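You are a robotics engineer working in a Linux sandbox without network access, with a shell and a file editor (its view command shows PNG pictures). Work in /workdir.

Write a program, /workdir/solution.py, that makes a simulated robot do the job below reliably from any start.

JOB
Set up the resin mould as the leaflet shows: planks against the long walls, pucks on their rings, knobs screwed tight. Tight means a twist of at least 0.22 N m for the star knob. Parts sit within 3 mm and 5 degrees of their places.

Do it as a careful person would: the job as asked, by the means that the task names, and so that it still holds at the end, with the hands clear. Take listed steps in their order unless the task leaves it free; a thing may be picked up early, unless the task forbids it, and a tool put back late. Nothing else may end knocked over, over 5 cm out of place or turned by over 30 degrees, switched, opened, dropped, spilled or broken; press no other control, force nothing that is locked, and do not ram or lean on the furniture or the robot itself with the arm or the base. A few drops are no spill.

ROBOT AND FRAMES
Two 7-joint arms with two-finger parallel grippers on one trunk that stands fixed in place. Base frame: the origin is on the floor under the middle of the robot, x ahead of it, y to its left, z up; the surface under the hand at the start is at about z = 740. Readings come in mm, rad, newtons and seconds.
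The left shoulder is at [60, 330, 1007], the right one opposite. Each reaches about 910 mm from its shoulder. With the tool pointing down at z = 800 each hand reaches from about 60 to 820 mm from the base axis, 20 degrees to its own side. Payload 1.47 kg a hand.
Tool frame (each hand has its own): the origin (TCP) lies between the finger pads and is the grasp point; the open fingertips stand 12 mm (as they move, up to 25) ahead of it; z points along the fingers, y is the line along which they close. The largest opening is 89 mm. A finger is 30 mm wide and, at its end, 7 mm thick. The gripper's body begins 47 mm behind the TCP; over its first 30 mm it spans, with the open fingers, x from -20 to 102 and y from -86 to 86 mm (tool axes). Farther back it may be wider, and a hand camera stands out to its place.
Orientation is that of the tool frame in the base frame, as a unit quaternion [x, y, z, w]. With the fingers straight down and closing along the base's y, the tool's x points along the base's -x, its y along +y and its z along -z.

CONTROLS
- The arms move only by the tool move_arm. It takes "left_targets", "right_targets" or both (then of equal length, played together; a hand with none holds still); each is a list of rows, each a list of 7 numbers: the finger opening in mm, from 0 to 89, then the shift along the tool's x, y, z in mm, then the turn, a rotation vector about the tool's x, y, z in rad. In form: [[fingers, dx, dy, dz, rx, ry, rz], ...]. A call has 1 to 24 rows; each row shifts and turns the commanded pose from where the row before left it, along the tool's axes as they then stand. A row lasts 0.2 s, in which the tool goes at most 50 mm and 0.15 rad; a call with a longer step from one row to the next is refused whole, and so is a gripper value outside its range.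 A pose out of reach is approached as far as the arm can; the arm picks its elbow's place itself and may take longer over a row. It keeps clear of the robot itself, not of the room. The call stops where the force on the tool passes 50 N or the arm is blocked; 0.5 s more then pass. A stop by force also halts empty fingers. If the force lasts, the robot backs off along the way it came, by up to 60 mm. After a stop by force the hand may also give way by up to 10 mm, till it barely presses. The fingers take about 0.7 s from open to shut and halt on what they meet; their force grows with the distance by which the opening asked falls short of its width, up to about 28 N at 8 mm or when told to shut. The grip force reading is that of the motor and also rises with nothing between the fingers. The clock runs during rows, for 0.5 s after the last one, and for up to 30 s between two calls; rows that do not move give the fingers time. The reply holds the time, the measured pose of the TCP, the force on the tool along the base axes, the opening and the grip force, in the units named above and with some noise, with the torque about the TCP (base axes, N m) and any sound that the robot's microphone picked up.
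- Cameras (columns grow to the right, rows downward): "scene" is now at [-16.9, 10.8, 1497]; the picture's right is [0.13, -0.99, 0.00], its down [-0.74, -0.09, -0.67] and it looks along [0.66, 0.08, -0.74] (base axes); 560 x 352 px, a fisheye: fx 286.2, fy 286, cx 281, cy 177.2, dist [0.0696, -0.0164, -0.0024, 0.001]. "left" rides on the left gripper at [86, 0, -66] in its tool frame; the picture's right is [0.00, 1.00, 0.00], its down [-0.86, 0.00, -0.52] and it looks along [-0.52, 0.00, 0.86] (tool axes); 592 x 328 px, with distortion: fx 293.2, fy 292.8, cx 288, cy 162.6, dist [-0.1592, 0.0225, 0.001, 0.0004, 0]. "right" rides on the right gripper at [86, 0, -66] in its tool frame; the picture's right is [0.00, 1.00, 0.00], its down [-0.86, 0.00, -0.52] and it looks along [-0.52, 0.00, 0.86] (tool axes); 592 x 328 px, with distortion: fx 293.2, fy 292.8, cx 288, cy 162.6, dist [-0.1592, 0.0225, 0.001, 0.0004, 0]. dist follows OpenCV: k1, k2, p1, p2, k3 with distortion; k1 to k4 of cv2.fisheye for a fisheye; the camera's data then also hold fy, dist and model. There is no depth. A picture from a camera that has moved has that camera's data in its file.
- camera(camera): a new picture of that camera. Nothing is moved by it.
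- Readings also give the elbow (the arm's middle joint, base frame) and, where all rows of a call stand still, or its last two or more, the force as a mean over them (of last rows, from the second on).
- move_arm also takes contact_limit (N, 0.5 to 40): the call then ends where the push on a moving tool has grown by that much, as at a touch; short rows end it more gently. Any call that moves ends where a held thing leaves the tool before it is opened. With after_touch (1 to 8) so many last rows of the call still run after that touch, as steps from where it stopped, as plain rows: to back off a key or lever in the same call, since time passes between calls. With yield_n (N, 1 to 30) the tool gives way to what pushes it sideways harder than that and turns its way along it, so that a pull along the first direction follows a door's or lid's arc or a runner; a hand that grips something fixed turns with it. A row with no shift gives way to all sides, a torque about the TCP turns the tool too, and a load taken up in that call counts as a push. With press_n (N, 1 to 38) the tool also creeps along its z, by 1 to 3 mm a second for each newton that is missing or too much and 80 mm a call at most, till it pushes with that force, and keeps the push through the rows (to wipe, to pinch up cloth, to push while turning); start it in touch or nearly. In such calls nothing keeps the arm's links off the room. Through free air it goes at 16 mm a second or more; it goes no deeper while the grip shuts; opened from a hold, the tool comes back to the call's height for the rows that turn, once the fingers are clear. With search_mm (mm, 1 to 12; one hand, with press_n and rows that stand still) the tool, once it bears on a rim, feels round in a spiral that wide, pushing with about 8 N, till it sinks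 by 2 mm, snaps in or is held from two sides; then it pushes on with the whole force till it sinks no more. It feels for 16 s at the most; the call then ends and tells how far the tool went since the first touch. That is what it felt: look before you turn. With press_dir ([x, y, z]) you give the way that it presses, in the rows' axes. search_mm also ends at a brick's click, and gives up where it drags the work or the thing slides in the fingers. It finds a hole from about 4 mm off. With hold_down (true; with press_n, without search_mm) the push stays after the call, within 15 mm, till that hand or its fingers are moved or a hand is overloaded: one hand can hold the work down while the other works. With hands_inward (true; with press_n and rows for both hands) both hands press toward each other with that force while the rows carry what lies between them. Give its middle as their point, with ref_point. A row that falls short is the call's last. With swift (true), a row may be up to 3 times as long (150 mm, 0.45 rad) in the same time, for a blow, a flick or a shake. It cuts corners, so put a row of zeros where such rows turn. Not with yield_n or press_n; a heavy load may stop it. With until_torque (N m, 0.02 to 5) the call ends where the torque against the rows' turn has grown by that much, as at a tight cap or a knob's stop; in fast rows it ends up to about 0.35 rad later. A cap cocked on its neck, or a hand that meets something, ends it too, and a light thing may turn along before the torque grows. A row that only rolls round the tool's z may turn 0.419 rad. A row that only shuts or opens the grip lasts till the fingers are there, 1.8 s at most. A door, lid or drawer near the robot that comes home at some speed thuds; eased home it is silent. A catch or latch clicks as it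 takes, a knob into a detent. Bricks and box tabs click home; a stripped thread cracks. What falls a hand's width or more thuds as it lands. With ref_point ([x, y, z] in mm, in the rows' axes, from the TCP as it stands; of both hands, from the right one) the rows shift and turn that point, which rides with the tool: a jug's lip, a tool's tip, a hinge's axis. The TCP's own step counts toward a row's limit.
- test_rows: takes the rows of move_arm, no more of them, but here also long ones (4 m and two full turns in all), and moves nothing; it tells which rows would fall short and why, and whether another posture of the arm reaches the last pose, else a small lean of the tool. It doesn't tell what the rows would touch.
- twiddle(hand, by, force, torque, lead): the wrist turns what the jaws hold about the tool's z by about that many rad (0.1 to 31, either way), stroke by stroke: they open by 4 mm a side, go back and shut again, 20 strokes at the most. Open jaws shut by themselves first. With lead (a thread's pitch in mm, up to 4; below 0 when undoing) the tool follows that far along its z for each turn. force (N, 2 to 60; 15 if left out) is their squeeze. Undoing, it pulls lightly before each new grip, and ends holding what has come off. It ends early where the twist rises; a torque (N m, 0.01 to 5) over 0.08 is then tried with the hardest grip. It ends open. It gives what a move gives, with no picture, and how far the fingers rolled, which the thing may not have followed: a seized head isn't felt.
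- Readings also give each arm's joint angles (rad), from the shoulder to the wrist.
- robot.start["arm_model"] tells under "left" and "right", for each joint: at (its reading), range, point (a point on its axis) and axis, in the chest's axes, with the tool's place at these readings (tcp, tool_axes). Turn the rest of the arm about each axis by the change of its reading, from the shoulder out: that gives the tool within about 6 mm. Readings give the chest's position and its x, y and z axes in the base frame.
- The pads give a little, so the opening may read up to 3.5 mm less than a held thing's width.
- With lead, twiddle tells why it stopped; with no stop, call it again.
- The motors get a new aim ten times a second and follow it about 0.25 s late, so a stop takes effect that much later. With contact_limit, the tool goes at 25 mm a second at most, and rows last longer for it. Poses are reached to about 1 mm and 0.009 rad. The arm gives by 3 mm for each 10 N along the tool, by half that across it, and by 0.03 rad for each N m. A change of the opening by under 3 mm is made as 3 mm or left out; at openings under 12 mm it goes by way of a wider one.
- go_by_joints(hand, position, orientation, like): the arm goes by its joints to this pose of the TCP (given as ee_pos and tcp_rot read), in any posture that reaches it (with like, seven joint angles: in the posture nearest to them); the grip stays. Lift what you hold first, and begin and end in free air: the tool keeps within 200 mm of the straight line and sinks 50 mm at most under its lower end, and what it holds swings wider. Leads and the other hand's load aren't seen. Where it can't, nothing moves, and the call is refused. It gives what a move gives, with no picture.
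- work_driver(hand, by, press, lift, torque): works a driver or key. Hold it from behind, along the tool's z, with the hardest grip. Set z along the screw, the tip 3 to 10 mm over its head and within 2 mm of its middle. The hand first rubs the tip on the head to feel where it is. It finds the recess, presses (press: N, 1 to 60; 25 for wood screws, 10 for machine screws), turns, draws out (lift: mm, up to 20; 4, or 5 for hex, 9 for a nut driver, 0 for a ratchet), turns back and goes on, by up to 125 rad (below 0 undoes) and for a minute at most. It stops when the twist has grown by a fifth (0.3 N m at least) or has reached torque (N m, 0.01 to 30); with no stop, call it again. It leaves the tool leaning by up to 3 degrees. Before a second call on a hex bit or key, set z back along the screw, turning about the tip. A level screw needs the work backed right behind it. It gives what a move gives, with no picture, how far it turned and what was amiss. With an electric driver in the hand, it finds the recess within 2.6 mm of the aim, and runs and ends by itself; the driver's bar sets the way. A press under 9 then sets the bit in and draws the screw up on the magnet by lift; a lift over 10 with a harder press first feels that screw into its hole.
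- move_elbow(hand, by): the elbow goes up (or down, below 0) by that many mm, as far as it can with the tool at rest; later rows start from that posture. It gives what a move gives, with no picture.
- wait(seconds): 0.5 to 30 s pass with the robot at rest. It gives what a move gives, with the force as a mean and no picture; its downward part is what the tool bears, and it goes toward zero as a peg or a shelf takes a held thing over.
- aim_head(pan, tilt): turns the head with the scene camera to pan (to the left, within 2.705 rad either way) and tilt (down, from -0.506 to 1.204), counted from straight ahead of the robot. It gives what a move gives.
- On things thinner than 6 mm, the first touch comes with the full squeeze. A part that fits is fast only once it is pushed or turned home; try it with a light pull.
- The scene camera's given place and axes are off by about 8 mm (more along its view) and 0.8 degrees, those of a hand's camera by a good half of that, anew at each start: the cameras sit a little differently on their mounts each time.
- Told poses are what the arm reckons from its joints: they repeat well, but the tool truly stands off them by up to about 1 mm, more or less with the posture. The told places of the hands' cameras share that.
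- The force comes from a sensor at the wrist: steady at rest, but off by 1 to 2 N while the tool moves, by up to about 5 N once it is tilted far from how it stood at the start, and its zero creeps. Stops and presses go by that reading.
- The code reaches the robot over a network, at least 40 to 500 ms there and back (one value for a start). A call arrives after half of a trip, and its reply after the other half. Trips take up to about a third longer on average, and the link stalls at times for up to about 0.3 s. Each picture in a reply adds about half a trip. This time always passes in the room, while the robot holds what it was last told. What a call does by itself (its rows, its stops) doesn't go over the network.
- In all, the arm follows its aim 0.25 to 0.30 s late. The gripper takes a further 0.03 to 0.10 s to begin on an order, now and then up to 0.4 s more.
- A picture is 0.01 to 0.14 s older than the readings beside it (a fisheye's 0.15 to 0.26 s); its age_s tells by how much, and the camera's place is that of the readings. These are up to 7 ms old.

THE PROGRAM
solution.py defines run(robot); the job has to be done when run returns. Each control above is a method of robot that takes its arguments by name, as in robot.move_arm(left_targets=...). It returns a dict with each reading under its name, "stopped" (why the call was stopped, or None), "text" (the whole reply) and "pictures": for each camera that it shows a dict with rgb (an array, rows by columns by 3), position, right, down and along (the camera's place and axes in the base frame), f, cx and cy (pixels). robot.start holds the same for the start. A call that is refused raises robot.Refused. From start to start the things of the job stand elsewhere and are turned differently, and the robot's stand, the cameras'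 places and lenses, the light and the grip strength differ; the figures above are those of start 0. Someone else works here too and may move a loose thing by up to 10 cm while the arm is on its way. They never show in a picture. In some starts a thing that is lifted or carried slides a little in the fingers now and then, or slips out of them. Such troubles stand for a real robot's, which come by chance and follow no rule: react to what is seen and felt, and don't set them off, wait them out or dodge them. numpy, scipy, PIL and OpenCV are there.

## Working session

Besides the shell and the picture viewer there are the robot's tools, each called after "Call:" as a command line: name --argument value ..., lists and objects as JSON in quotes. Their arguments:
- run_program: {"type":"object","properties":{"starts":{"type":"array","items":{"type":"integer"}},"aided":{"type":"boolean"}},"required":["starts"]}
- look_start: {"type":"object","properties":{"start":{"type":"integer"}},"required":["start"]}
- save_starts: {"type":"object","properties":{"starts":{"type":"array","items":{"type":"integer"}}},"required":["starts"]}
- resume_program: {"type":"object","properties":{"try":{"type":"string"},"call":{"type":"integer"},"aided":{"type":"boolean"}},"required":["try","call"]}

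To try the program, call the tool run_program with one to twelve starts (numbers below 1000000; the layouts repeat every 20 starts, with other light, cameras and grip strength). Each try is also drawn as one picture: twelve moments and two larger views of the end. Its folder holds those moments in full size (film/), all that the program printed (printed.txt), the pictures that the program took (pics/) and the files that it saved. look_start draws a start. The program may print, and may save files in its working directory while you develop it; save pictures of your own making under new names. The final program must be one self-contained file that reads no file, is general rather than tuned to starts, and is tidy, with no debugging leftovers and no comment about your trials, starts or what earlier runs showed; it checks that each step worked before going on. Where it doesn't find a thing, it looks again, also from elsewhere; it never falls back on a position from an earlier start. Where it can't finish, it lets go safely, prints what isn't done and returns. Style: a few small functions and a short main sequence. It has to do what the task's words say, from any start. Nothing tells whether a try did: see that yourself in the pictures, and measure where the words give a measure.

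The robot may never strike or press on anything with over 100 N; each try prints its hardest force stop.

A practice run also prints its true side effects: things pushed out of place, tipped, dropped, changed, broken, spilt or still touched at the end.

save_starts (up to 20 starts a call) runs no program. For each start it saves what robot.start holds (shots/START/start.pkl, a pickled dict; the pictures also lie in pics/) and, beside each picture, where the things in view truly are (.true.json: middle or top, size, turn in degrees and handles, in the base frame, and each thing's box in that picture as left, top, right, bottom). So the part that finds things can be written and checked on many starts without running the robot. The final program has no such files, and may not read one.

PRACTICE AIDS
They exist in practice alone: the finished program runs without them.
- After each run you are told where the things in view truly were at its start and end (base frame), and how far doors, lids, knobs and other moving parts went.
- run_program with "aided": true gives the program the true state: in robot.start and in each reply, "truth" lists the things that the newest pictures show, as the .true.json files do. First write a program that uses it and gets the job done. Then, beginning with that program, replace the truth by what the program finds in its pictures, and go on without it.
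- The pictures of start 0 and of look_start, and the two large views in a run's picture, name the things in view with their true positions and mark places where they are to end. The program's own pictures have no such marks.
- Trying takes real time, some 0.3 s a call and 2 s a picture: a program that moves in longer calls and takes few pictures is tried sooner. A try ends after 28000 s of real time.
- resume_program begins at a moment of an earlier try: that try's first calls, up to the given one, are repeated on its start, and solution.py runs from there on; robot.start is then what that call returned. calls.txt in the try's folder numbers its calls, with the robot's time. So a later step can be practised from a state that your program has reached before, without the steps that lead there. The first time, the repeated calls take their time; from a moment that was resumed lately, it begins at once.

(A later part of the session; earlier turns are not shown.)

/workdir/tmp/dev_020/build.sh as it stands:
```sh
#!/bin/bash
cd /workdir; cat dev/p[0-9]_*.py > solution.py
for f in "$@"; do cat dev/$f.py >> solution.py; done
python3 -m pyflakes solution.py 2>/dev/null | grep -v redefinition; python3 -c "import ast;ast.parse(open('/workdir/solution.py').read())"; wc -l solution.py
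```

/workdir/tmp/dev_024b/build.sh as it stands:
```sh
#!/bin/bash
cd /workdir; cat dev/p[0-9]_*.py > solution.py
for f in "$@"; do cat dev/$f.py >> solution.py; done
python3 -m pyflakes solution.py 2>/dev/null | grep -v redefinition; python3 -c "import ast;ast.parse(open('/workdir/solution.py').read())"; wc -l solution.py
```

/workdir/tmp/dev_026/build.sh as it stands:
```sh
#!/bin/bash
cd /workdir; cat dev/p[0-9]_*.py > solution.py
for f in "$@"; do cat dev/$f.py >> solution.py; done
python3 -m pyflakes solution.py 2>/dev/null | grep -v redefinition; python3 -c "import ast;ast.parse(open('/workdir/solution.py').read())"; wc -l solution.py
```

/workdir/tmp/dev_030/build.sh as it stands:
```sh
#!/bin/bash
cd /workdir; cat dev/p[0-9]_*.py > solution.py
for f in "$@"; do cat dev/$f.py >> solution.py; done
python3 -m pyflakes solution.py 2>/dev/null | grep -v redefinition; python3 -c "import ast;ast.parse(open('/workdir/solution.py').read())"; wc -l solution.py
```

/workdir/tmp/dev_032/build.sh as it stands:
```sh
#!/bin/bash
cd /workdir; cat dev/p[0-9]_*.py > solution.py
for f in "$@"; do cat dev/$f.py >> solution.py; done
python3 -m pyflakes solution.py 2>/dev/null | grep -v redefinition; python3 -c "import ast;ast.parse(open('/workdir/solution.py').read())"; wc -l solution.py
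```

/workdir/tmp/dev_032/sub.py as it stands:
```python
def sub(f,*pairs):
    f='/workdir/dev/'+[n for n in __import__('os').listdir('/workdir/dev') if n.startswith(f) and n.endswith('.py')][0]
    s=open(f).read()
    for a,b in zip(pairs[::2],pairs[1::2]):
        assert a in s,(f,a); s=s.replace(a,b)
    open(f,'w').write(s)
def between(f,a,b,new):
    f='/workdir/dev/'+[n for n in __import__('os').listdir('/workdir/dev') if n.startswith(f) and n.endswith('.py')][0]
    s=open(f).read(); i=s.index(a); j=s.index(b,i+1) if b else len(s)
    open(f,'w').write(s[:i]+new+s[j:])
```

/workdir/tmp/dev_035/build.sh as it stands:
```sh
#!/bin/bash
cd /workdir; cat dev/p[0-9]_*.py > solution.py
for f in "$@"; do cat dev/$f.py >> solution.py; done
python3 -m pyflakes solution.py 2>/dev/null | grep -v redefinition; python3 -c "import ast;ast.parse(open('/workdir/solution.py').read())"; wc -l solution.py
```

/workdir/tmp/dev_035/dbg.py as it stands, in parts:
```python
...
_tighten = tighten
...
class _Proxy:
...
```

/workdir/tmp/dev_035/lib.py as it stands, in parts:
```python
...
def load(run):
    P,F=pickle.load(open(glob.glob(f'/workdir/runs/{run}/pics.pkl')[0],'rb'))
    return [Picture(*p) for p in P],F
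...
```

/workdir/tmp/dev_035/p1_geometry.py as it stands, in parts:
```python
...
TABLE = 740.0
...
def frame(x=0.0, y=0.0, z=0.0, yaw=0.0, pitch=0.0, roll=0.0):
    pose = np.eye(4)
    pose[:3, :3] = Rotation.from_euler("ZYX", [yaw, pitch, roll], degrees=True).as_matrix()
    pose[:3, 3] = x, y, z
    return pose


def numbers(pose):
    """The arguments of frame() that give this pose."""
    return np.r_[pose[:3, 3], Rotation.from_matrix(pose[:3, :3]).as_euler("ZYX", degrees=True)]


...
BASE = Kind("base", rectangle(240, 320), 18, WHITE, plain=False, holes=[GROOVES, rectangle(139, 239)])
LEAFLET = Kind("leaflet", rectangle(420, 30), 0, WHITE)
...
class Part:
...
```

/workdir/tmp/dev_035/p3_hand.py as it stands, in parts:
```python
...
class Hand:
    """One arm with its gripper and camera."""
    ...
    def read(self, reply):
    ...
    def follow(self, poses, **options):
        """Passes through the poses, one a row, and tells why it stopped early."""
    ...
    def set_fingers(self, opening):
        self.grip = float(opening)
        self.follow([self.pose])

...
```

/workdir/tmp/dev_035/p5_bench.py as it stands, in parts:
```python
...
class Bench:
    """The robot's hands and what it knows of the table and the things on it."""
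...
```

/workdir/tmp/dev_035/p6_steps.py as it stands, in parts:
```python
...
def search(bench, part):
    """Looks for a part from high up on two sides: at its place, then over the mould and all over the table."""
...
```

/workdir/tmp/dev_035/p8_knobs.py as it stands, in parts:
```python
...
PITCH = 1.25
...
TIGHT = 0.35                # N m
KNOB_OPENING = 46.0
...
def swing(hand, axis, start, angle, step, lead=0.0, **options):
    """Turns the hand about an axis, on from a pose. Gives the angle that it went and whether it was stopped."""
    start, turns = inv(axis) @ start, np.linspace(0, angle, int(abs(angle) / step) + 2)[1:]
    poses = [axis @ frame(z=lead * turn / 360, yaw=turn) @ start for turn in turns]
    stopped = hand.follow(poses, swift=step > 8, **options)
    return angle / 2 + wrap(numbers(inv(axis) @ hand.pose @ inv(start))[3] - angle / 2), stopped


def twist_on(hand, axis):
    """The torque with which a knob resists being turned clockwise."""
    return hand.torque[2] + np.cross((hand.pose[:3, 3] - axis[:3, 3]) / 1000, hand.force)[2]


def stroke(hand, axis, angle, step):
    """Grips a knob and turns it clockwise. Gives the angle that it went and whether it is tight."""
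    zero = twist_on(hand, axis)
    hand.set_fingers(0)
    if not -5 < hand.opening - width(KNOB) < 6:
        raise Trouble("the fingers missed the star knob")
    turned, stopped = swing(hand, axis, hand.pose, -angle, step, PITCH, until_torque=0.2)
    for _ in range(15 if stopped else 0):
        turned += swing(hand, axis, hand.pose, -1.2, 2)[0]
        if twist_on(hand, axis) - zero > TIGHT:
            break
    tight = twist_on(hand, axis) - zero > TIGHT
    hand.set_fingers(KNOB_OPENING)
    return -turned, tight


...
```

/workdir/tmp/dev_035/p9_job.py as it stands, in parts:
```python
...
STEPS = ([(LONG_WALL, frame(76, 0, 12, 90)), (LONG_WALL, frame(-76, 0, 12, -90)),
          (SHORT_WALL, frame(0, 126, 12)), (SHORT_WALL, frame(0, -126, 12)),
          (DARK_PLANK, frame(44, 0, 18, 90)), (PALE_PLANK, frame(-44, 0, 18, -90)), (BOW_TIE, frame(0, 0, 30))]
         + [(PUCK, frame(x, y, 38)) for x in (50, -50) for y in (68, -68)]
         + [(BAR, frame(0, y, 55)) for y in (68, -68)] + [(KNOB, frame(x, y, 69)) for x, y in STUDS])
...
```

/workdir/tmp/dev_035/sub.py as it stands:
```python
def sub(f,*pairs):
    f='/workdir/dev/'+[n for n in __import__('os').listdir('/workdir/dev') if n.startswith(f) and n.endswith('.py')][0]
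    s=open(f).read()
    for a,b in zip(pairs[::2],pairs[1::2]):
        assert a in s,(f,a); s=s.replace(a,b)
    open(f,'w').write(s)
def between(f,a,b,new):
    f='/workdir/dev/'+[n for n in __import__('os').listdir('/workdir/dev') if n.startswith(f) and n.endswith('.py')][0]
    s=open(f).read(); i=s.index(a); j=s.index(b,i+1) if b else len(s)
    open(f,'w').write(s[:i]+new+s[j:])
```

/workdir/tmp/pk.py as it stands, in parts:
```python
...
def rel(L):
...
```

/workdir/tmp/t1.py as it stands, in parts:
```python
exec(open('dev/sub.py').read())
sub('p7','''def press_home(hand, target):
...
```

```bash
cd /workdir; cat > tmp/pk3.py <<'EOF'
exec(open('tmp/pk.py').read().split("if __name__")[0])
import re
H={}
for f in sorted(glob.glob('runs/03[0-4]*/truth.pkl')):
    T=pickle.load(open(f,'rb')); G={}
    for n,L in T[-12:]:
        K=[t for t in L if 'knob' in t['name'] and t['centre'][2]>815]
        if len(K)<3: continue
        o=rel(L)
        if not o: continue
        ks=[(k[1],e) for k,e in o.items() if k[0]=='star']
        m=np.mean([e for q,e in ks],0)
        for k,e in o.items(): G.setdefault(k,[]).append((e-m)[:2])
    for k,v in G.items(): H.setdefault(k,[]).append(np.mean(v,0))
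for k,v in sorted(H.items()): print(k,len(v),np.mean(v,0).round(2).tolist(),np.std(v,0).round(2).tolist(),'max',np.linalg.norm(v,axis=1).max().round(1))
EOF
python3 tmp/pk3.py; python3 - <<'EOF'
import json,glob
f=sorted(glob.glob('/workdir/shots/0/pics/*scene.true.json'))[0]
d=json.load(open(f)); print(str(d)[:1500])
EOF
```

```text
('bow', (0, 0)) 53 [0.74, -0.01] [0.56, 0.7] max 2.4
('clamp', (0, -68)) 53 [0.64, 0.64] [0.35, 0.38] max 1.5
('clamp', (0, 68)) 53 [0.58, 0.16] [0.52, 0.48] max 1.7
('dark', (44, 0)) 53 [0.15, -0.14] [0.25, 0.63] max 1.3
('long', (-76, 0)) 53 [-0.19, -0.15] [0.28, 0.29] max 1.0
('long', (76, 0)) 53 [0.34, -0.11] [0.21, 0.32] max 0.9
('pale', (-44, 0)) 53 [0.37, 0.03] [0.58, 0.68] max 2.1
('pressure', (-50, -68)) 53 [-0.35, 0.16] [0.75, 0.53] max 2.2
('pressure', (-50, 68)) 52 [-0.16, -0.21] [0.69, 0.64] max 2.2
('pressure', (50, -68)) 53 [-0.08, 0.37] [0.61, 0.58] max 1.9
('pressure', (50, 68)) 53 [0.14, -0.14] [0.55, 0.61] max 2.4
('short', (0, -126)) 53 [0.5, -0.25] [0.26, 0.26] max 1.2
('short', (0, 126)) 53 [0.4, 0.07] [0.39, 0.23] max 1.0
('star', (-105, -68)) 48 [-0.04, 0.04] [0.12, 0.18] max 0.4
('star', (-105, 68)) 51 [0.02, 0.04] [0.13, 0.12] max 0.4
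('star', (105, -68)) 52 [-0.03, -0.03] [0.13, 0.15] max 0.4
('star', (105, 68)) 45 [0.03, -0.05] [0.12, 0.16] max 0.4
{'time_s': 0.0, 'things': [{'name': 'long mould wall', 'centre': [492.0, 212.0, 761.0], 'size': [288.0, 12.0, 42.0], 'yaw': -6.0, 'tilt': 0, 'foot_top_z': [740.0, 782.0], 'box': [218, 172, 253, 253]}, {'name': 'short mould wall', 'centre': [484.0, -341.0, 761.0], 'size': [147.0, 12.0, 42.0], 'yaw': -5.0, 'tilt': 0, 'foot_top_z': [740.0, 782.0], 'box': [405, 205, 419, 251]}, {'name': 'clamp bar', 'centre': [459.0, -202.0, 747.0], 'size': [244.0, 28.0, 14.0], 'yaw': -6.0, 'tilt': 0, 'foot_top_z': [740.0, 754.0], 'box': [361, 201, 374, 272]}, {'name': 'long mould wall', 'centre': [458.0, 262.0, 761.0], 'size': [288.0, 12.0, 42.0], 'yaw': 6.0, 'tilt': 0, 'foot_top_z': [740.0, 782.0], 'box': [207, 178, 229, 263]}, {'name': 'short mould wall', 'centre': [418.0, -451.0, 761.0], 'size': [147.0, 12.0, 42.0], 'yaw': -101.0, 'tilt': 0, 'foot_top_z': [740.0, 782.0], 'box': [422, 235, 472, 261]}, {'name': 'clamp bar', 'centre': [452.0, -270.0, 747.0], 'size': [244.0, 28.0, 14.0], 'yaw': -2.0, 'tilt': 0, 'foot_top_z': [740.0, 754.0], 'box': [380, 204, 401, 276]}, {'name': 'pale oak plank', 'centre': [606.0, 335.0, 750.0], 'size': [238.0, 52.0, 20.0], 'yaw': 0.0, 'tilt': 0, 'foot_top_z': [740.0, 760.0], 'box': [195, 156, 227, 211]}, {'name': 'dark oak plank', 'centre': [440.0, 456.0, 750.0], 'size': [238.0, 52.0, 20.0], 'yaw': -174.0, 'tilt': 0, 'foot_top_z': [740.0, 760.0], 'box': [142, 186, 178, 251]}, {'name': 'bow tie', 'centre': [563.0, -433.0, 748.0], 'size': [28.0, 72.0, 16.0], 'yaw'
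```

```bash
cd /workdir; python3 - <<'EOF'
exec(open('dev/sub.py').read())
sub('p8','''        if twist_on(hand, axis) - zero > TIGHT:
            break''','''        if twist_on(hand, axis) - zero > TIGHT or -turned > angle:
            break''',
'''"""Grips a knob and turns it clockwise. Gives the angle that it went and whether it is tight."""''',
'''"""Grips a knob and turns it clockwise by up to an angle. Gives the angle that it went and whether it is tight."""''')
EOF
diff tmp/dev_035/p8_knobs.py dev/p8_knobs.py; awk 'length>120' dev/p*.py; dev/build.sh dbg x313
```

```text
35c35
<     """Grips a knob and turns it clockwise. Gives the angle that it went and whether it is tight."""
---
>     """Grips a knob and turns it clockwise by up to an angle. Gives the angle that it went and whether it is tight."""
43c43
<         if twist_on(hand, axis) - zero > TIGHT:
---
>         if twist_on(hand, axis) - zero > TIGHT or -turned > angle:
1688 solution.py
```

Call:
resume_program --try "035_start313" --call 721 --aided true

```text
start 313: the program ran to its end; ended at 1209 s after 24 calls; force stops 0; side effects: none; picture: runs/039_start313/film.png
truly, at the start (base frame, mm): long mould wall middle [694.0, 158.0, 761.0], turned 2.0 degrees; short mould wall middle [643.0, -421.0, 761.0], turned 22.0 degrees; clamp bar middle [575.0, -255.0, 747.0], turned -5.0 degrees; long mould wall middle [571.0, 211.0, 761.0], turned 3.0 degrees; short mould wall middle [473.0, -524.0, 761.0], turned -59.0 degrees; clamp bar middle [622.0, -318.0, 747.0], turned 180.0 degrees; pale oak plank middle [604.0, 279.0, 750.0], turned -6.0 degrees; dark oak plank middle [583.0, 366.0, 750.0], turned 177.0 degrees; bow tie middle [367.0, -456.0, 748.0], turned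 61.0 degrees; pressure puck middle [410.0, 155.0, 748.0], turned -54.0 degrees; pressure puck middle [422.0, -54.0, 748.0], turned -74.0 degrees; pressure puck middle [419.0, 36.0, 748.0], turned -141.0 degrees; pressure puck middle [370.0, -45.0, 748.0], turned 0.0 degrees; star knob middle [407.0, -119.0, 750.0], turned -76.0 degrees; star knob middle [383.0, -181.0, 750.0], turned -65.0 degrees; star knob middle [402.0, -256.0, 750.0], turned -95.0 degrees
truly, at the end (base frame, mm): long mould wall middle [667.0, -51.0, 773.0], turned 84.0 degrees; short mould wall middle [605.0, 83.0, 773.0], turned -6.0 degrees; clamp bar middle [599.0, 25.0, 802.0], turned -5.0 degrees; long mould wall middle [516.0, -35.0, 773.0], turned -96.0 degrees; short mould wall middle [578.0, -168.0, 773.0], turned -6.0 degrees; clamp bar middle [586.0, -109.0, 802.0], turned 174.0 degrees; pale oak plank middle [548.0, -39.0, 768.0], turned -96.0 degrees; dark oak plank middle [635.0, -48.0, 768.0], turned 84.0 degrees; bow tie middle [592.0, -43.0, 778.0], turned 84.0 degrees; pressure puck middle [635.0, -115.0, 786.0], turned -88.0 degrees; pressure puck middle [549.0, 30.0, 786.0], turned 50.0 degrees; star knob middle [689.0, -121.0, 819.0], turned 74.0 degrees; star knob middle [703.0, 15.0, 819.0], turned 2.0 degrees; star knob middle [480.0, -100.0, 820.0], turned -146.0 degrees; star knob middle [494.0, 36.0, 820.0], turned -86.0 degrees; mould base middle [591.0, -42.0, 780.0], turned -96.0 degrees
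```

```bash
cd /workdir; grep -v joints runs/039_start313/log.txt | cut -c1-200 | tail -n +7; dev/build.sh; md5sum solution.py
```

```text
  5 r 3 [105.5  60.  103.3  99.6 -20.    0. ] err [ 0.9 -0.7  1.2  0.4 -0.1 -0.3] F [0.  0.1 0.3] T [-5. -3.  1.] w 46.0  
  6 r 1 [106.5  59.3 104.5 100.  -20.1  -0.3] err [-2.1  0.3 -1.4 -0.3  0.1  0.5] F [-5.5 -1.8  1.3] T [-3. -4.  0.] w 32.0  
  9 r 57 [ 99.2  73.4 102.6 -40.3 -20.    0.2] err [-0.3  0.5  0.2  0.3  0.3 -0.4] F [-5.2 -0.3 -1.9] T [-3.  8. 18.] w 32.0  
  10 r 1 [ 99.1  74.1 102.8 -41.2 -19.7  -0.1] err [ 0.1  0.   0.  -0.1  0.1  0.1] F [-6.  -0.8 -1.8] T [-4. 10. 13.] w 32.0  
  11 r 1 [ 99.1  74.1 102.8 -41.2 -19.6  -0.1] err [0.1 0.  0.1 0.  0.  0. ] F [ 0.2  0.1 -0.1] T [-4.  0.  1.] w 46.4  
turned 141 of 140 False
  12 r 6 [102.8  60.  103.3  78.5 -20.   -0. ] err [ 3.3 -0.8  2.3 -0.3 -0.3 -0.9] F [-0.2  0.   0.5] T [-5. -4.  1.] w 46.4  
  13 r 1 [102.8  60.  105.6  78.2 -20.3  -0.9] err [-0.1 -0.3  0.1 -0.1 -0.1  0.1] F [-0.2 -0.3  0.5] T [-1. -3.  1.] w 46.4  
  14 r 1 [102.7  59.8 105.7  78.1 -20.4  -0.8] err [ 0.1 -0.1  0.   0.5  0.1 -0. ] F [0.2 0.1 0.7] T [-4.  1.  3.] w 32.0  
  15 r 40 [ 96.9  70.1 105.4 -20.3 -20.3  -0.8] err [  5.3 -10.3   0.3  95.1   0.    0. ] F [-0.8 -0.3  1.3] T [ -1.   6. -15.] w 32.0 stopped in row 3 (right h 
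  16 r 1 [102.   59.9 105.7  73.6 -20.3  -0.8] err [ 0.2  0.1 -0.1  0.5 -0.1 -0.1] F [0.9 0.9 0.4] T [-8.  5. 16.] w 32.0  
  17 r 1 [102.1  60.  105.6  72.9 -20.4  -0.9] err [-0.  -0.1 -0.1 -0.1 -0.   0.1] F [-2.2 -1.4  1.2] T [-7. -6. 29.] w 32.0  
  18 r 1 [101.9  59.9 105.5  71.6 -20.5  -0.8] err [-0.1  0.   0.   0.1  0.1  0. ] F [1.  1.1 0.4] T [-24.  -9.  29.] w 32.0  
  19 r 1 [101.7  60.  105.5  70.5 -20.3  -0.8] err [ 0.   0.   0.1  0.1 -0.   0. ] F [-0.3 -0.9  1.2] T [-3.  0. 25.] w 32.0  
  20 r 1 [101.6  60.1 105.6  69.4 -20.4  -0.8] err [-0.2  0.   0.   0.   0.  -0.1] F [ 0.  -0.8  1. ] T [11. -2. 24.] w 32.0  
  21 r 1 [101.3  60.2 105.6  68.3 -20.4  -0.8] err [ 0.   0.   0.  -0.1  0.   0.1] F [0.  0.  0.8] T [-24.  -4.  36.] w 32.0  
  22 r 1 [101.4  60.2 105.6  68.2 -20.3  -0.7] err [-0.1 -0.   0.  -0.6  0.  -0.2] F [ 0.  -0.2  0.3] T [0. 0. 2.] w 46.4  
turned 10 of 99 True
  23 r 2 [101.5  60.4 145.3  68.1 -20.    0. ] err [ 0.3 -0.3  0.3  0.1  0.  -0.1] F [ 0.  -0.1  0.4] T [-4. -1.  1.] w 46.4  
[('star knob', [689.0, -121.0, 819.0], 74.0), ('star knob', [703.0, 15.0, 819.0], 2.0), ('star knob', [480.0, -100.0, 820.0], -146.0), ('star knob', [494.0, 36.0, 820.0], -86.0)]
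1546 solution.py
928cfa979c243b95bd76965041f80434  solution.py
```

```bash
cd /workdir; cat > tmp/tw.py <<'EOF'
import re,glob,numpy as np
for f in sorted(glob.glob('runs/034_*/log.txt'))[:6]:
    log=open(f).read(); R=re.findall(r'RETEST (.*)',log)
    for m in re.finditer(r'STEP (\d+) tighten \[(.*?)\](.*?)turned (\d+) of (\d+) True',log,re.S):
        L=[l for l in m[3].split('\n') if ' err ' in l]
        i=max(k for k,l in enumerate(L) if 'stopped in' in l) if any('stopped in' in l for l in L) else 0
        g=lambda l:(np.array(re.search(r'\[(.*?)\]',l)[1].split(),float),np.array(re.search(r'err \[(.*?)\]',l)[1].split(),float),re.search(r'T \[(.*?)\]',l)[1].split()[2])
        print(f[14:17],m[2].split()[:2],'tilt',round(g(L[-1])[0][4]),' '.join(g(l)[2] for l in L[i:]))
EOF
python3 tmp/tw.py
```

```text
180 ['105.', '68.'] tilt 0 -3. 23. 15. 28. 22. 19. 29. 35. 35. 38. 1.
180 ['105.', '-68.'] tilt 0 -10. 26. 19. 31. 37. 1.
180 ['-105.', '68.'] tilt 0 7. 61. 0.
180 ['-105.', '-68.'] tilt 0 1. 52. 0.
182 ['105.', '68.'] tilt -30 -21. 18. 35. 39. -2.
182 ['105.', '-68.'] tilt -30 -24. 47. 5.
182 ['-105.', '68.'] tilt 0 -3. 37. -2.
182 ['-105.', '-68.'] tilt 0 -10. 29. 74. -2.
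183 ['105.', '68.'] tilt -30 -3. 15. 17. 20. 23. 18. 20. 20. 21. 22. 24. 34. 25. 31. 27. 35. -2.
183 ['105.', '-68.'] tilt -30 -14. 21. 20. 20. 30. 30. 34. 32. 40. 2.
183 ['-105.', '68.'] tilt 0 -8. 36. -1.
183 ['-105.', '-68.'] tilt 0 -29. 19. 37. -1.
184 ['105.', '68.'] tilt -30 -20. 18. 18. 15. 22. 24. 28. 25. 27. 30. -5.
184 ['105.', '-68.'] tilt 0 -23. 17. 30. 28. 28. 35. 1.
184 ['-105.', '68.'] tilt 0 -15. 30. 91. 0.
184 ['-105.', '-68.'] tilt 0 -22. 25. 85. 1.
185 ['105.', '68.'] tilt 0 -25. 22. 47. 1.
185 ['105.', '-68.'] tilt 0 -4. 21. 24. 25. 23. 27. 30. 22. 33. 34. 24. 39. 1.
185 ['-105.', '68.'] tilt 0 -27. 39. 2.
185 ['-105.', '-68.'] tilt 0 -10. 43. 1.
187 ['105.', '68.'] tilt 0 13. 33. 19. 12. 35. 25. 14. 37. 0.
187 ['105.', '-68.'] tilt 0 -5. 19. 28. 22. 26. 28. 23. 30. 25. 40. 1.
187 ['-105.', '68.'] tilt 0 -17. 26. 74. 0.
187 ['-105.', '68.'] tilt 0 -8. 21. 62. 0.
```

```bash
cd /workdir; cat > tmp/tw2.py <<'EOF'
import re,glob,pickle,numpy as np
for f in sorted(glob.glob('runs/034_*/truth.pkl')):
    T=pickle.load(open(f,'rb')); R=re.findall(r'RETEST (.*)',open(f.replace('truth.pkl','log.txt')).read())
    last=[t for t in T[-1][1] if 'wall' in t['name']]; c=np.mean([t['centre'][:2] for t in last],0)
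    H={}
    for i,(n,L) in enumerate(T[-11:]):
        for t in L:
            if 'knob' in t['name']:
                d=np.array(t['centre'][:2])-c; H.setdefault((int(d[0]<0),int(d[1]+d[0]*.1<0)),['  . ']*11)[i]='%4d'%t['yaw']
    for k,r in zip(sorted(H),R): print(f[14:17],k,' '.join(H[k]),r[:70])
EOF
python3 tmp/tw2.py
```

```text
180 (0, 0)   94   94  -55  -56  -55  -56  -56  -56  -56  -56  -56 [(0.2, 0.42)]
180 (0, 1)   15   15   15 -142 -142 -142 -142 -142 -142 -142 -142 [(0.3, 0.44)]
180 (1, 0) -105 -105 -105 -105   74   74   74   74   74   74   74 [(0.2, 0.81)]
182 (0, 0)   43   43  172  173  176  176  176  176  176  176  176 [(0.5, 0.6)]
182 (0, 1)   94   94   95 -146 -146 -146 -146 -146 -146 -146 -146 [(0.3, 0.45)]
182 (1, 0)   94   94   94   94 -105 -105 -105 -105 -105 -105 -105 [(0.3, 0.82)]
182 (1, 1)   .   -86   .   -86  -86   93   93   93   93   93   93 [(0.2, 0.76)]
183 (0, 0) -146 -146   56   56   58   58   58   58   58   58   58 [(0.6, 0.56)]
183 (0, 1)   .    .    .  -148 -148 -148 -148 -147 -148 -148 -148 [(0.4, 0.5)]
183 (1, 0)  -26  -26  -26  -26  154  154  154  154  154  154  154 [(0.0, 0.55)]
183 (1, 1)  134  134  134  134  134  -41  -41  -41  -41  -41  -44 [(0.4, 0.3), (1.5, 0.28), (2.7, 0.4)]
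184 (0, 0)   36   36 -118 -118 -118 -118 -118 -118 -118 -118 -118 [(0.2, 0.64)]
184 (0, 1)   16   16   16 -143 -143 -143 -143 -143 -143 -143 -143 [(0.4, 0.45)]
184 (1, 0)  135  135  135  135  -44  -44  -44  -44  -44  -44  -44 [(-0.0, 0.45)]
184 (1, 1)   .    96   .    96   96  -84   .    .    .    .    .  [(0.1, 0.78)]
185 (0, 0)  -86  -86  115  115  115  115  115  115  115  115  115 [(0.3, 0.66)]
185 (0, 1)  134  134  134  -25  -25  -25  -25  -25  -25  -25  -25 [(0.3, 0.38)]
185 (1, 0)   74   74   74   74  -95  -95  -95  -95  -95  -97  -97 [(0.7, 0.25), (1.9, 0.35)]
185 (1, 1)   .    .    .  -166 -166   14   14   .    14   14   14 [(0.2, 0.71)]
187 (0, 1)  155  155   -1   -1   -1   -1   -1   -1   -1   -1   -1 [(0.8, -0.01), (2.0, -0.04), (3.4, -0.12), (4.6, -0.14), (5.9, -0.1), 
187 (1, 0)  -66   31   31  153  153  114  114  114  114  114  114 [(0.2, 0.6)]
187 (1, 1)  -86  -86  -86  -86   94   94   94   94   94   94   94 [(0.2, 0.73)]
188 (0, 0)   .   154   -1   .    -1   -1   -1   .    -1   -1   -1 [(0.2, 0.41)]
188 (0, 1)   74   74   74  -86  -86  -85  -85  -85  -85  -86  -86 [(0.2, 0.57)]
188 (1, 0)  -86  -86  -86  -86   93   93   93   93   93   92   92 [(0.1, 0.41)]
188 (1, 1)  134  134  134  134  134  -45  -45  -45  -45  -45  -47 [(0.4, 0.24), (1.4, 0.47)]
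189 (0, 0) -146   58   58   58   58   58   58   58   58   58   58 [(0.1, 0.65)]
189 (0, 1)   .    .   147  147  147  147  147  147  147  147  147 [(0.2, 0.53)]
189 (1, 0)   34   34   34 -142 -142 -142 -142 -142 -142 -146 -146 [(0.8, 0.24), (2.1, 0.18), (3.1, 0.17), (4.2, 0.23), (4.8, 0.69)]
189 (1, 1) -166 -166 -166 -166  -44  -44  -44  -44  -44  -44  -44 [(0.1, 0.38)]
190 (0, 0)  -26  -26  173  173  173  173  173  173  173  173  173 [(0.2, 0.27), (0.9, 0.65)]
190 (0, 1) -166 -166 -166   34   34   34   34   34   34   34   34 [(0.2, 0.65)]
190 (1, 0)   .   -46  -46  -45   86   86   86   .    86   85   85 [(0.4, 0.28), (1.6, 0.33)]
190 (1, 1)   54   54   54   55   54 -125 -125 -125 -125 -125 -125 [(0.3, 0.72)]
191 (0, 0)   .    .    .   -17  -16  -16  -16   .   -16  -16  -16 [(0.1, 0.57)]
191 (0, 1)   14   14   14 -144 -144 -144 -144 -144 -144 -144 -144 [(0.5, 0.61)]
191 (1, 0)   94   94   94   94  -86  -86  -86  -86  -86  -86  -86 [(0.2, 0.62)]
191 (1, 1)   14   14   14   14   14 -166 -166 -166 -166 -166 -166 [(0.1, 0.54)]
```

```bash
cd /workdir; cat > dev/xk.py <<'EOF'


def run(robot):
    global stroke
    p = _Proxy(robot); b = Bench.__new__(Bench); b.robot = p; b.phantoms = []; b.hands = []; _B[:] = [b]
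    b.loose = [Part(LEAFLET, frame(591, -43, TABLE, -6) @ frame(215, 0, 0, 90))]
    b.base = Part(BASE, frame(590.3, -43.5, TABLE, -5.9), fitted=[Part(k, q) for k, q in STEPS])
    K = b.base.fitted[13:]
    for k, y in zip(K, (155, 74, -86, -146)): k.pose = k.pose @ frame(yaw=y + 5.9)
    r = p.wait(seconds=0.5)
    for side in ('left', 'right'):
        h = Hand.__new__(Hand); h.robot, h.side, h.sign = p, side, 1 if side == 'left' else -1
        h.shoulder = np.array([60, 330 * h.sign, 1007.]); h.grip = KNOB_OPENING; h.way = None; h.read(r); b.hands.append(h)
    Bench.track_base = lambda *a: True
    def look(self):
        T = p.camera(camera=self.side).get('truth', []); print('   ', [(t['name'][:4], *map(int, t['centre']), int(t['yaw'])) for t in T if 'knob' in t['name'] or 'bar' in t['name']])
    Hand.look = look
    total = [0] * 4; cur = {}
    def stroke(hand, axis, angle, step):
        i, fast, end, limit = cur['job']
        hand.follow([hand.pose] * 4); zero = twist_on(hand, axis); hand.set_fingers(0); turned = 0; done = False; out = []
        while turned < angle - 1 and not done:
            a = min(angle - turned, 20, fast - total[i]) if total[i] < fast - 2 else 2.0
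            d = -swing(hand, axis, hand.pose, -a, 2.5, PITCH)[0]; turned += d; total[i] += d; t1 = twist_on(hand, axis) - zero
            hand.follow([hand.pose] * 4); t = twist_on(hand, axis) - zero
            out.append('%.0f:%.0f/%.0f' % (total[i], 100 * t1, 100 * t)); done = t > limit or total[i] >= end
        print('knob', i, hand.side, 'tilt', round(numbers(hand.pose)[4]), ' '.join(out))
        hand.set_fingers(KNOB_OPENING); return turned, done
    for job in JOBS:
        cur['job'] = job; _tighten(b, K[job[0]])
    b.hands[1].look()
EOF
echo "JOBS = [(2, 130, 230, 0.6), (0, 130, 230, 0.6), (2, 0, 230, 0.6), (0, 0, 230, 0.6)]" > dev/xj.py; dev/build.sh dbg xk xj
```

```text
1692 solution.py
```

Call:
resume_program --try "035_start313" --call 721 --aided true

```text
start 313: the program crashed; ended at 1517 s after 279 calls; force stops 0; side effects: mould knob is still touched; picture: runs/040_start313/film.png
truly, at the start (base frame, mm): long mould wall middle [694.0, 158.0, 761.0], turned 2.0 degrees; short mould wall middle [643.0, -421.0, 761.0], turned 22.0 degrees; clamp bar middle [575.0, -255.0, 747.0], turned -5.0 degrees; long mould wall middle [571.0, 211.0, 761.0], turned 3.0 degrees; short mould wall middle [473.0, -524.0, 761.0], turned -59.0 degrees; clamp bar middle [622.0, -318.0, 747.0], turned 180.0 degrees; pale oak plank middle [604.0, 279.0, 750.0], turned -6.0 degrees; dark oak plank middle [583.0, 366.0, 750.0], turned 177.0 degrees; bow tie middle [367.0, -456.0, 748.0], turned 61.0 degrees; pressure puck middle [410.0, 155.0, 748.0], turned -54.0 degrees; pressure puck middle [422.0, -54.0, 748.0], turned -74.0 degrees; pressure puck middle [419.0, 36.0, 748.0], turned -141.0 degrees; pressure puck middle [370.0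, -45.0, 748.0], turned 0.0 degrees; star knob middle [407.0, -119.0, 750.0], turned -76.0 degrees; star knob middle [383.0, -181.0, 750.0], turned -65.0 degrees; star knob middle [402.0, -256.0, 750.0], turned -95.0 degrees
truly, at the end (base frame, mm): long mould wall middle [660.0, -40.0, 773.0], turned 86.0 degrees; short mould wall middle [593.0, 91.0, 773.0], turned -4.0 degrees; clamp bar middle [589.0, 33.0, 801.0], turned -4.0 degrees; long mould wall middle [508.0, -29.0, 773.0], turned -94.0 degrees; short mould wall middle [574.0, -160.0, 773.0], turned -4.0 degrees; clamp bar middle [580.0, -101.0, 802.0], turned 176.0 degrees; pale oak plank middle [540.0, -32.0, 768.0], turned -94.0 degrees; dark oak plank middle [628.0, -39.0, 768.0], turned 86.0 degrees; bow tie middle [585.0, -35.0, 778.0], turned 86.0 degrees; pressure puck middle [630.0, -105.0, 786.0], turned -86.0 degrees; pressure puck middle [539.0, 37.0, 786.0], turned 52.0 degrees; star knob middle [684.0, -110.0, 819.0], turned 76.0 degrees; star knob middle [693.0, 26.0, 819.0], turned 32.0 degrees; star knob middle [474.0, -95.0, 820.0], turned -144.0 degrees; star knob middle [484.0, 41.0, 819.0], turned 42.0 degrees; mould base middle [584.0, -34.0, 780.0], turned -94.0 degrees
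24, 802, -6), ('clam', 583, -111, 802, 174), ('star', 687, -122, 819, 74), ('star', 700, 14, 819, 155), ('star', 478, -101, 820, -146), ('star', 491, 34, 820, -86)]
knob 2 right tilt -1 20:4/4 40:2/2 60:5/5 80:5/3 100:3/1 120:4/5 130:4/5 132:5/4 134:4/3 136:3/1 137:5/6 140:4/1 141:4/-0 143:4/2 145:4/1 147:4/5 149:4/3 151:5/3 153:3/2 155:4/5 157:5/0 159:5/1 161:4/3 163:5/4 165:1/-0 167:4/4 169:4/3 171:4/1 172:3/3 175:4/-0 176:5/0 178:3/5 180:4/3 182:5/5 184:5/4 186:4/3 188:1/2 190:5/4 192:5/3 194:4/3 196:5/5 198:4/2 200:6/5 201:5/1 204:5/5 205:4/3 207:1/3 209:6/3 211:5/5 213:5/3 215:4/4 217:3/3 219:6/3 221:4/2 224:4/3 225:5/4 227:3/-1 229:4/4 231:5/5
    [('clam', 597, 26, 802, -6), ('clam', 583, -108, 802, 174), ('star', 686, -120, 819, 74), ('star', 701, 15, 819, 154), ('star', 478, -98, 820, -146), ('star', 492, 38, 819, 40)]
knob 0 right tilt -30 20:1/3 40:2/1 60:3/3 80:18/10 100:29/14 119:65/56 130:54/47 131:48/23 133:53/28 134:50/33 136:46/21 138:42/25 139:43/22
knob 0 right tilt -30 141:48/24 142:42/21 144:41/33 145:29/21 148:28/19 150:24/15 151:24/22 153:28/19 155:16/14 158:20/7 159:13/4 161:3/-11 163:-7/-12 165:2/-0 167:9/-0 169:9/-2 171:-3/-5 173:-9/-16 175:-4/-10 176:21/27 178:44/39 179:60/32 181:47/20 183:58/25 184:55/21 186:56/32 187:61/36 189:57/47 190:56/41 192:59/40 194:53/41 196:52/42 198:50/34 200:49/38 202:51/38 204:25/23 206:1/4 208:3/-2 210:9/7 212:6/7 214:2/1 216:-0/-1 218:4/2 220:0/-1 223:2/6 225:3/4 226:2/3 229:3/2 230:4/4
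    [('clam', 607, 30, 801, -7), ('clam', 591, -104, 802, 173), ('star', 694, -118, 819, 73), ('star', 711, 17, 819, 29), ('star', 486, -92, 820, -147), ('star', 503, 43, 819, 39)]
knob 2 right tilt 0 232:37/25
    [('clam', 589, 33, 801, -4), ('clam', 580, -101, 802, 176), ('star', 684, -110, 819, 76), ('star', 693, 26, 819, 32), ('star', 474, -95, 820, -144), ('star', 484, 41, 819, 42)]
18 the fingers met something on their way to the star knob
Traceback (most recent call last):
  File "solution.py", line 1690, in run
    cur['job'] = job; _tighten(b, K[job[0]])
                      ~~~~~~~~^^^^^^^^^^^^^^
  File "solution.py", line 1403, in tighten
    raise Trouble("the fingers met something on their way to the star knob")
<run_path>.Trouble: the fingers met something on their way to the star knob
```

```bash
cd /workdir; cat runs/040_start313/printed.txt | cut -c1-900; grep -E "SOUND|TROUBLE" runs/040_start313/log.txt
```

```text
    [('clam', 596, 24, 802, -6), ('clam', 583, -111, 802, 174), ('star', 687, -122, 819, 74), ('star', 700, 14, 819, 155), ('star', 478, -101, 820, -146), ('star', 491, 34, 820, -86)]
knob 2 right tilt -1 20:4/4 40:2/2 60:5/5 80:5/3 100:3/1 120:4/5 130:4/5 132:5/4 134:4/3 136:3/1 137:5/6 140:4/1 141:4/-0 143:4/2 145:4/1 147:4/5 149:4/3 151:5/3 153:3/2 155:4/5 157:5/0 159:5/1 161:4/3 163:5/4 165:1/-0 167:4/4 169:4/3 171:4/1 172:3/3 175:4/-0 176:5/0 178:3/5 180:4/3 182:5/5 184:5/4 186:4/3 188:1/2 190:5/4 192:5/3 194:4/3 196:5/5 198:4/2 200:6/5 201:5/1 204:5/5 205:4/3 207:1/3 209:6/3 211:5/5 213:5/3 215:4/4 217:3/3 219:6/3 221:4/2 224:4/3 225:5/4 227:3/-1 229:4/4 231:5/5
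    [('clam', 597, 26, 802, -6), ('clam', 583, -108, 802, 174), ('star', 686, -120, 819, 74), ('star', 701, 15, 819, 154), ('star', 478, -98, 820, -146), ('star', 492, 38, 819, 40)]
knob 0 right tilt -30 20:1/3 40:2/1 60:3/3 80:18/10 100:29/14 119:65/56 130:54/47 131:48/23 133:53/28 134:50/33 136:46/21 138:42/25 139:43/22
knob 0 right tilt -30 141:48/24 142:42/21 144:41/33 145:29/21 148:28/19 150:24/15 151:24/22 153:28/19 155:16/14 158:20/7 159:13/4 161:3/-11 163:-7/-12 165:2/-0 167:9/-0 169:9/-2 171:-3/-5 173:-9/-16 175:-4/-10 176:21/27 178:44/39 179:60/32 181:47/20 183:58/25 184:55/21 186:56/32 187:61/36 189:57/47 190:56/41 192:59/40 194:53/41 196:52/42 198:50/34 200:49/38 202:51/38 204:25/23 206:1/4 208:3/-2 210:9/7 212:6/7 214:2/1 216:-0/-1 218:4/2 220:0/-1 223:2/6 225:3/4 226:2/3 229:3/2 230:4/4
    [('clam', 607, 30, 801, -7), ('clam', 591, -104, 802, 173), ('star', 694, -118, 819, 73), ('star', 711, 17, 819, 29), ('star', 486, -92, 820, -147), ('star', 503, 43, 819, 39)]
knob 2 right tilt 0 232:37/25
    [('clam', 589, 33, 801, -4), ('clam', 580, -101, 802, 176), ('star', 684, -110, 819, 76), ('star', 693, 26, 819, 32), ('star', 474, -95, 820, -144), ('star', 484, 41, 819, 42)]
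18 the fingers met something on their way to the star knob
Traceback (most recent call last):
  File "solution.py", line 1690, in run
    cur['job'] = job; _tighten(b, K[job[0]])
                      ~~~~~~~~^^^^^^^^^^^^^^
  File "solution.py", line 1403, in tighten
    raise Trouble("the fingers met something on their way to the star knob")
<run_path>.Trouble: the fingers met something on their way to the star knob
TROUBLE the fingers met something on their way to the star knob
```

```bash
cd /workdir; python3 - <<'EOF'
s=open('dev/xk.py').read()
a=s.index("        i, fast, end, limit"); b=s.index("        print('knob'")
s=s[:a]+'''        i, fast, end, limit, fine = cur['job']
        zero = twist_on(hand, axis); hand.set_fingers(0); turned = 0; done = False; out = []
        while turned < angle - 1 and not done:
            a = min(angle - turned, 20, fast - total[i]) if total[i] < fast - 2 else fine
            d = -swing(hand, axis, hand.pose, -a, 2.5, PITCH)[0]; turned += d; total[i] += d; t = twist_on(hand, axis) - zero
            out.append('%.0f:%.0f' % (total[i], 100 * t)); done = t > limit or total[i] >= end
'''+s[b:]
s=s.replace("if 'knob' in t['name'] or 'bar' in t['name']","if 'knob' in t['name']").replace("(t['name'][:4], *map","(*map")
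open('dev/xk.py','w').write(s)
EOF
echo "JOBS = [(0, 130, 230, 0.35, 2), (2, 160, 260, 0.5, 4), (0, 0, 230, 0.5, 1.2), (2, 0, 300, 0.5, 1.2)]" > dev/xj.py; dev/build.sh dbg xk xj
python3 - <<'EOF'
import re
log=open('/workdir/runs/034_start189/log.txt').read()
i=log.index('tighten [-105.   68.'); print('\n'.join(l[:150] for l in log[i:].split('\n')[:20] if 'err' in l or 'turned' in l))
log=open('/workdir/runs/034_start180/log.txt').read()
i=log.index('tighten [-105.   68.'); print('\n'.join(l[:150] for l in log[i:].split('\n')[:16] if 'err' in l or 'turned' in l))
EOF
```

```text
1691 solution.pyTraceback (most recent call last):
  File "<stdin>", line 3, in <module>
ValueError: substring not found
```

Call:
resume_program --try "035_start313" --call 721 --aided true

```text
start 313: the program ran to its end; ended at 1279 s after 75 calls; force stops 0; side effects: none; picture: runs/041_start313/film.png
truly, at the start (base frame, mm): long mould wall middle [694.0, 158.0, 761.0], turned 2.0 degrees; short mould wall middle [643.0, -421.0, 761.0], turned 22.0 degrees; clamp bar middle [575.0, -255.0, 747.0], turned -5.0 degrees; long mould wall middle [571.0, 211.0, 761.0], turned 3.0 degrees; short mould wall middle [473.0, -524.0, 761.0], turned -59.0 degrees; clamp bar middle [622.0, -318.0, 747.0], turned 180.0 degrees; pale oak plank middle [604.0, 279.0, 750.0], turned -6.0 degrees; dark oak plank middle [583.0, 366.0, 750.0], turned 177.0 degrees; bow tie middle [367.0, -456.0, 748.0], turned 61.0 degrees; pressure puck middle [410.0, 155.0, 748.0], turned -54.0 degrees; pressure puck middle [422.0, -54.0, 748.0], turned -74.0 degrees; pressure puck middle [419.0, 36.0, 748.0], turned -141.0 degrees; pressure puck middle [370.0, -45.0, 748.0], turned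 0.0 degrees; star knob middle [407.0, -119.0, 750.0], turned -76.0 degrees; star knob middle [383.0, -181.0, 750.0], turned -65.0 degrees; star knob middle [402.0, -256.0, 750.0], turned -95.0 degrees
truly, at the end (base frame, mm): long mould wall middle [666.0, -51.0, 773.0], turned 84.0 degrees; short mould wall middle [603.0, 82.0, 773.0], turned -6.0 degrees; clamp bar middle [597.0, 25.0, 802.0], turned -6.0 degrees; long mould wall middle [514.0, -35.0, 773.0], turned -96.0 degrees; short mould wall middle [577.0, -169.0, 773.0], turned -6.0 degrees; clamp bar middle [584.0, -110.0, 802.0], turned 174.0 degrees; pale oak plank middle [547.0, -39.0, 768.0], turned -96.0 degrees; dark oak plank middle [634.0, -48.0, 768.0], turned 84.0 degrees; bow tie middle [591.0, -43.0, 778.0], turned 84.0 degrees; pressure puck middle [534.0, -105.0, 786.0], turned -109.0 degrees; pressure puck middle [634.0, -115.0, 786.0], turned -88.0 degrees; star knob middle [688.0, -121.0, 819.0], turned 74.0 degrees; star knob middle [701.0, 14.0, 819.0], turned -1.0 degrees; star knob middle [479.0, -100.0, 820.0], turned -146.0 degrees; star knob middle [492.0, 35.0, 819.0], turned 94.0 degrees; mould base middle [590.0, -43.0, 780.0], turned -96.0 degrees
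    [(687, -122, 819, 74), (700, 14, 819, 155), (478, -101, 820, -146), (491, 34, 820, -86)]
knob 0 right tilt -30 20:5 40:2 60:5 80:8 100:10 120:11 130:15 132:13 134:18 136:17 138:17 140:15
knob 0 right tilt -30 141:15 144:23 145:19 147:24 149:25 151:32 153:33 155:31 157:38
    [(688, -121, 819, 74), (701, 14, 819, -2), (479, -101, 820, -146), (492, 35, 820, -86)]
knob 2 right tilt 0 20:8 40:8 60:11 79:14 100:18 119:21 139:24 159:30 163:33 167:26 171:23 175:32 179:32 182:70
    [(688, -121, 819, 74), (701, 14, 819, -1), (479, -100, 820, -146), (493, 35, 819, 94)]
knob 0 right tilt -30 158:35 158:76
    [(688, -121, 819, 74), (702, 14, 819, -1), (479, -100, 820, -146), (493, 36, 819, 94)]
knob 2 right tilt 0 183:73
    [(688, -121, 819, 74), (701, 14, 819, -1), (479, -100, 820, -146), (492, 35, 819, 94)]
```

```bash
cd /workdir; cat runs/041_start313/printed.txt | cut -c1-900
```

```text
    [(687, -122, 819, 74), (700, 14, 819, 155), (478, -101, 820, -146), (491, 34, 820, -86)]
knob 0 right tilt -30 20:5 40:2 60:5 80:8 100:10 120:11 130:15 132:13 134:18 136:17 138:17 140:15
knob 0 right tilt -30 141:15 144:23 145:19 147:24 149:25 151:32 153:33 155:31 157:38
    [(688, -121, 819, 74), (701, 14, 819, -2), (479, -101, 820, -146), (492, 35, 820, -86)]
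knob 2 right tilt 0 20:8 40:8 60:11 79:14 100:18 119:21 139:24 159:30 163:33 167:26 171:23 175:32 179:32 182:70
    [(688, -121, 819, 74), (701, 14, 819, -1), (479, -100, 820, -146), (493, 35, 819, 94)]
knob 0 right tilt -30 158:35 158:76
    [(688, -121, 819, 74), (702, 14, 819, -1), (479, -100, 820, -146), (493, 36, 819, 94)]
knob 2 right tilt 0 183:73
    [(688, -121, 819, 74), (701, 14, 819, -1), (479, -100, 820, -146), (492, 35, 819, 94)]
```

```bash
cd /workdir; python3 - <<'EOF'
s=open('dev/xk.py').read()
s=s.replace("done = t > limit or total[i] >= end","out[-1] += '(%.1f,%.0f)' % (hand.opening, norm(hand.force)) * (t > 0.4); cur['n'] += t > 0.42; done = t > limit or total[i] >= end or cur['n'] > 9")
s=s.replace("cur['job'] = job;","cur['job'] = job; cur['n'] = 0;")
open('dev/xk.py','w').write(s)
EOF
echo "JOBS = [(0, 148, 175, 3, 1), (2, 175, 200, 3, 1), (1, 148, 175, 3, 1), (3, 175, 200, 3, 1)]" > dev/xj.py; dev/build.sh dbg xk xj
```

```text
1691 solution.py
```

Call:
resume_program --try "035_start313" --call 721 --aided true

```text
start 313: the program crashed; ended at 1187 s after 8 calls; force stops 0; side effects: mould knob is still touched; picture: runs/042_start313/film.png
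truly, at the start (base frame, mm): long mould wall middle [694.0, 158.0, 761.0], turned 2.0 degrees; short mould wall middle [643.0, -421.0, 761.0], turned 22.0 degrees; clamp bar middle [575.0, -255.0, 747.0], turned -5.0 degrees; long mould wall middle [571.0, 211.0, 761.0], turned 3.0 degrees; short mould wall middle [473.0, -524.0, 761.0], turned -59.0 degrees; clamp bar middle [622.0, -318.0, 747.0], turned 180.0 degrees; pale oak plank middle [604.0, 279.0, 750.0], turned -6.0 degrees; dark oak plank middle [583.0, 366.0, 750.0], turned 177.0 degrees; bow tie middle [367.0, -456.0, 748.0], turned 61.0 degrees; pressure puck middle [410.0, 155.0, 748.0], turned -54.0 degrees; pressure puck middle [422.0, -54.0, 748.0], turned -74.0 degrees; pressure puck middle [419.0, 36.0, 748.0], turned -141.0 degrees; pressure puck middle [370.0, -45.0, 748.0], turned 0.0 degrees; star knob middle [407.0, -119.0, 750.0], turned -76.0 degrees; star knob middle [383.0, -181.0, 750.0], turned -65.0 degrees; star knob middle [402.0, -256.0, 750.0], turned -95.0 degrees
truly, at the end (base frame, mm): long mould wall middle [665.0, -51.0, 773.0], turned 84.0 degrees; short mould wall middle [602.0, 82.0, 773.0], turned -6.0 degrees; clamp bar middle [596.0, 24.0, 802.0], turned -6.0 degrees; long mould wall middle [513.0, -36.0, 773.0], turned -96.0 degrees; short mould wall middle [576.0, -169.0, 773.0], turned -6.0 degrees; clamp bar middle [584.0, -111.0, 802.0], turned 174.0 degrees; pale oak plank middle [546.0, -40.0, 768.0], turned -96.0 degrees; dark oak plank middle [633.0, -49.0, 768.0], turned 84.0 degrees; bow tie middle [590.0, -44.0, 778.0], turned 84.0 degrees; pressure puck middle [546.0, 29.0, 786.0], turned 51.0 degrees; star knob middle [687.0, -121.0, 819.0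], turned 74.0 degrees; star knob middle [700.0, 14.0, 819.0], turned 135.0 degrees; star knob middle [478.0, -101.0, 820.0], turned -146.0 degrees; star knob middle [491.0, 34.0, 820.0], turned -86.0 degrees; mould base middle [589.0, -43.0, 780.0], turned -96.0 degrees; mould leaflet middle [881.0, -127.0, 873.0], turned -95.0 degrees
    [(687, -122, 819, 74), (700, 14, 819, 155), (478, -101, 820, -146), (491, 34, 820, -86)]
Traceback (most recent call last):
  File "solution.py", line 1689, in run
    cur['job'] = job; cur['n'] = 0; _tighten(b, K[job[0]])
                                    ~~~~~~~~^^^^^^^^^^^^^^
  File "solution.py", line 1404, in tighten
    tight = screw(way, 240, 2.5, obstacles)
  File "solution.py", line 1374, in screw
    turned, tight = stroke(hand, axis, min(start - low, angle), step)
                    ~~~~~~^^^^^^^^^^^^^^^^^^^^^^^^^^^^^^^^^^^^^^^^^^^
  File "solution.py", line 1685, in stroke
    out.append('%.0f:%.0f' % (total[i], 100 * t)); out[-1] += '(%.1f,%.0f)' % (hand.opening, norm(hand.force)) * (t > 0.4); cur['n'] += t > 0.42; done = t > limit or total[i] >= end or cur['n'] > 9
                                                              ~~~~~~~~~~~~~~~~~~~~~~~~~~~~~~~~~~~~~~~~~~~~~~~~~^~~~~~~~~~~
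TypeError: can't multiply sequence by non-int of type 'numpy.bool'
```

```bash
cd /workdir; grep -E "SOUND|TROUBLE" runs/042_start313/log.txt;  cat runs/042_start313/printed.txt | cut -c1-900 | head -3
```

```text
    [(687, -122, 819, 74), (700, 14, 819, 155), (478, -101, 820, -146), (491, 34, 820, -86)]
Traceback (most recent call last):
```

```bash
cd /workdir; sed -i 's/ \* (t > 0.4);/ * int(t > 0.4);/' dev/xk.py; dev/build.sh dbg xk xj
```

```text
1691 solution.py
```

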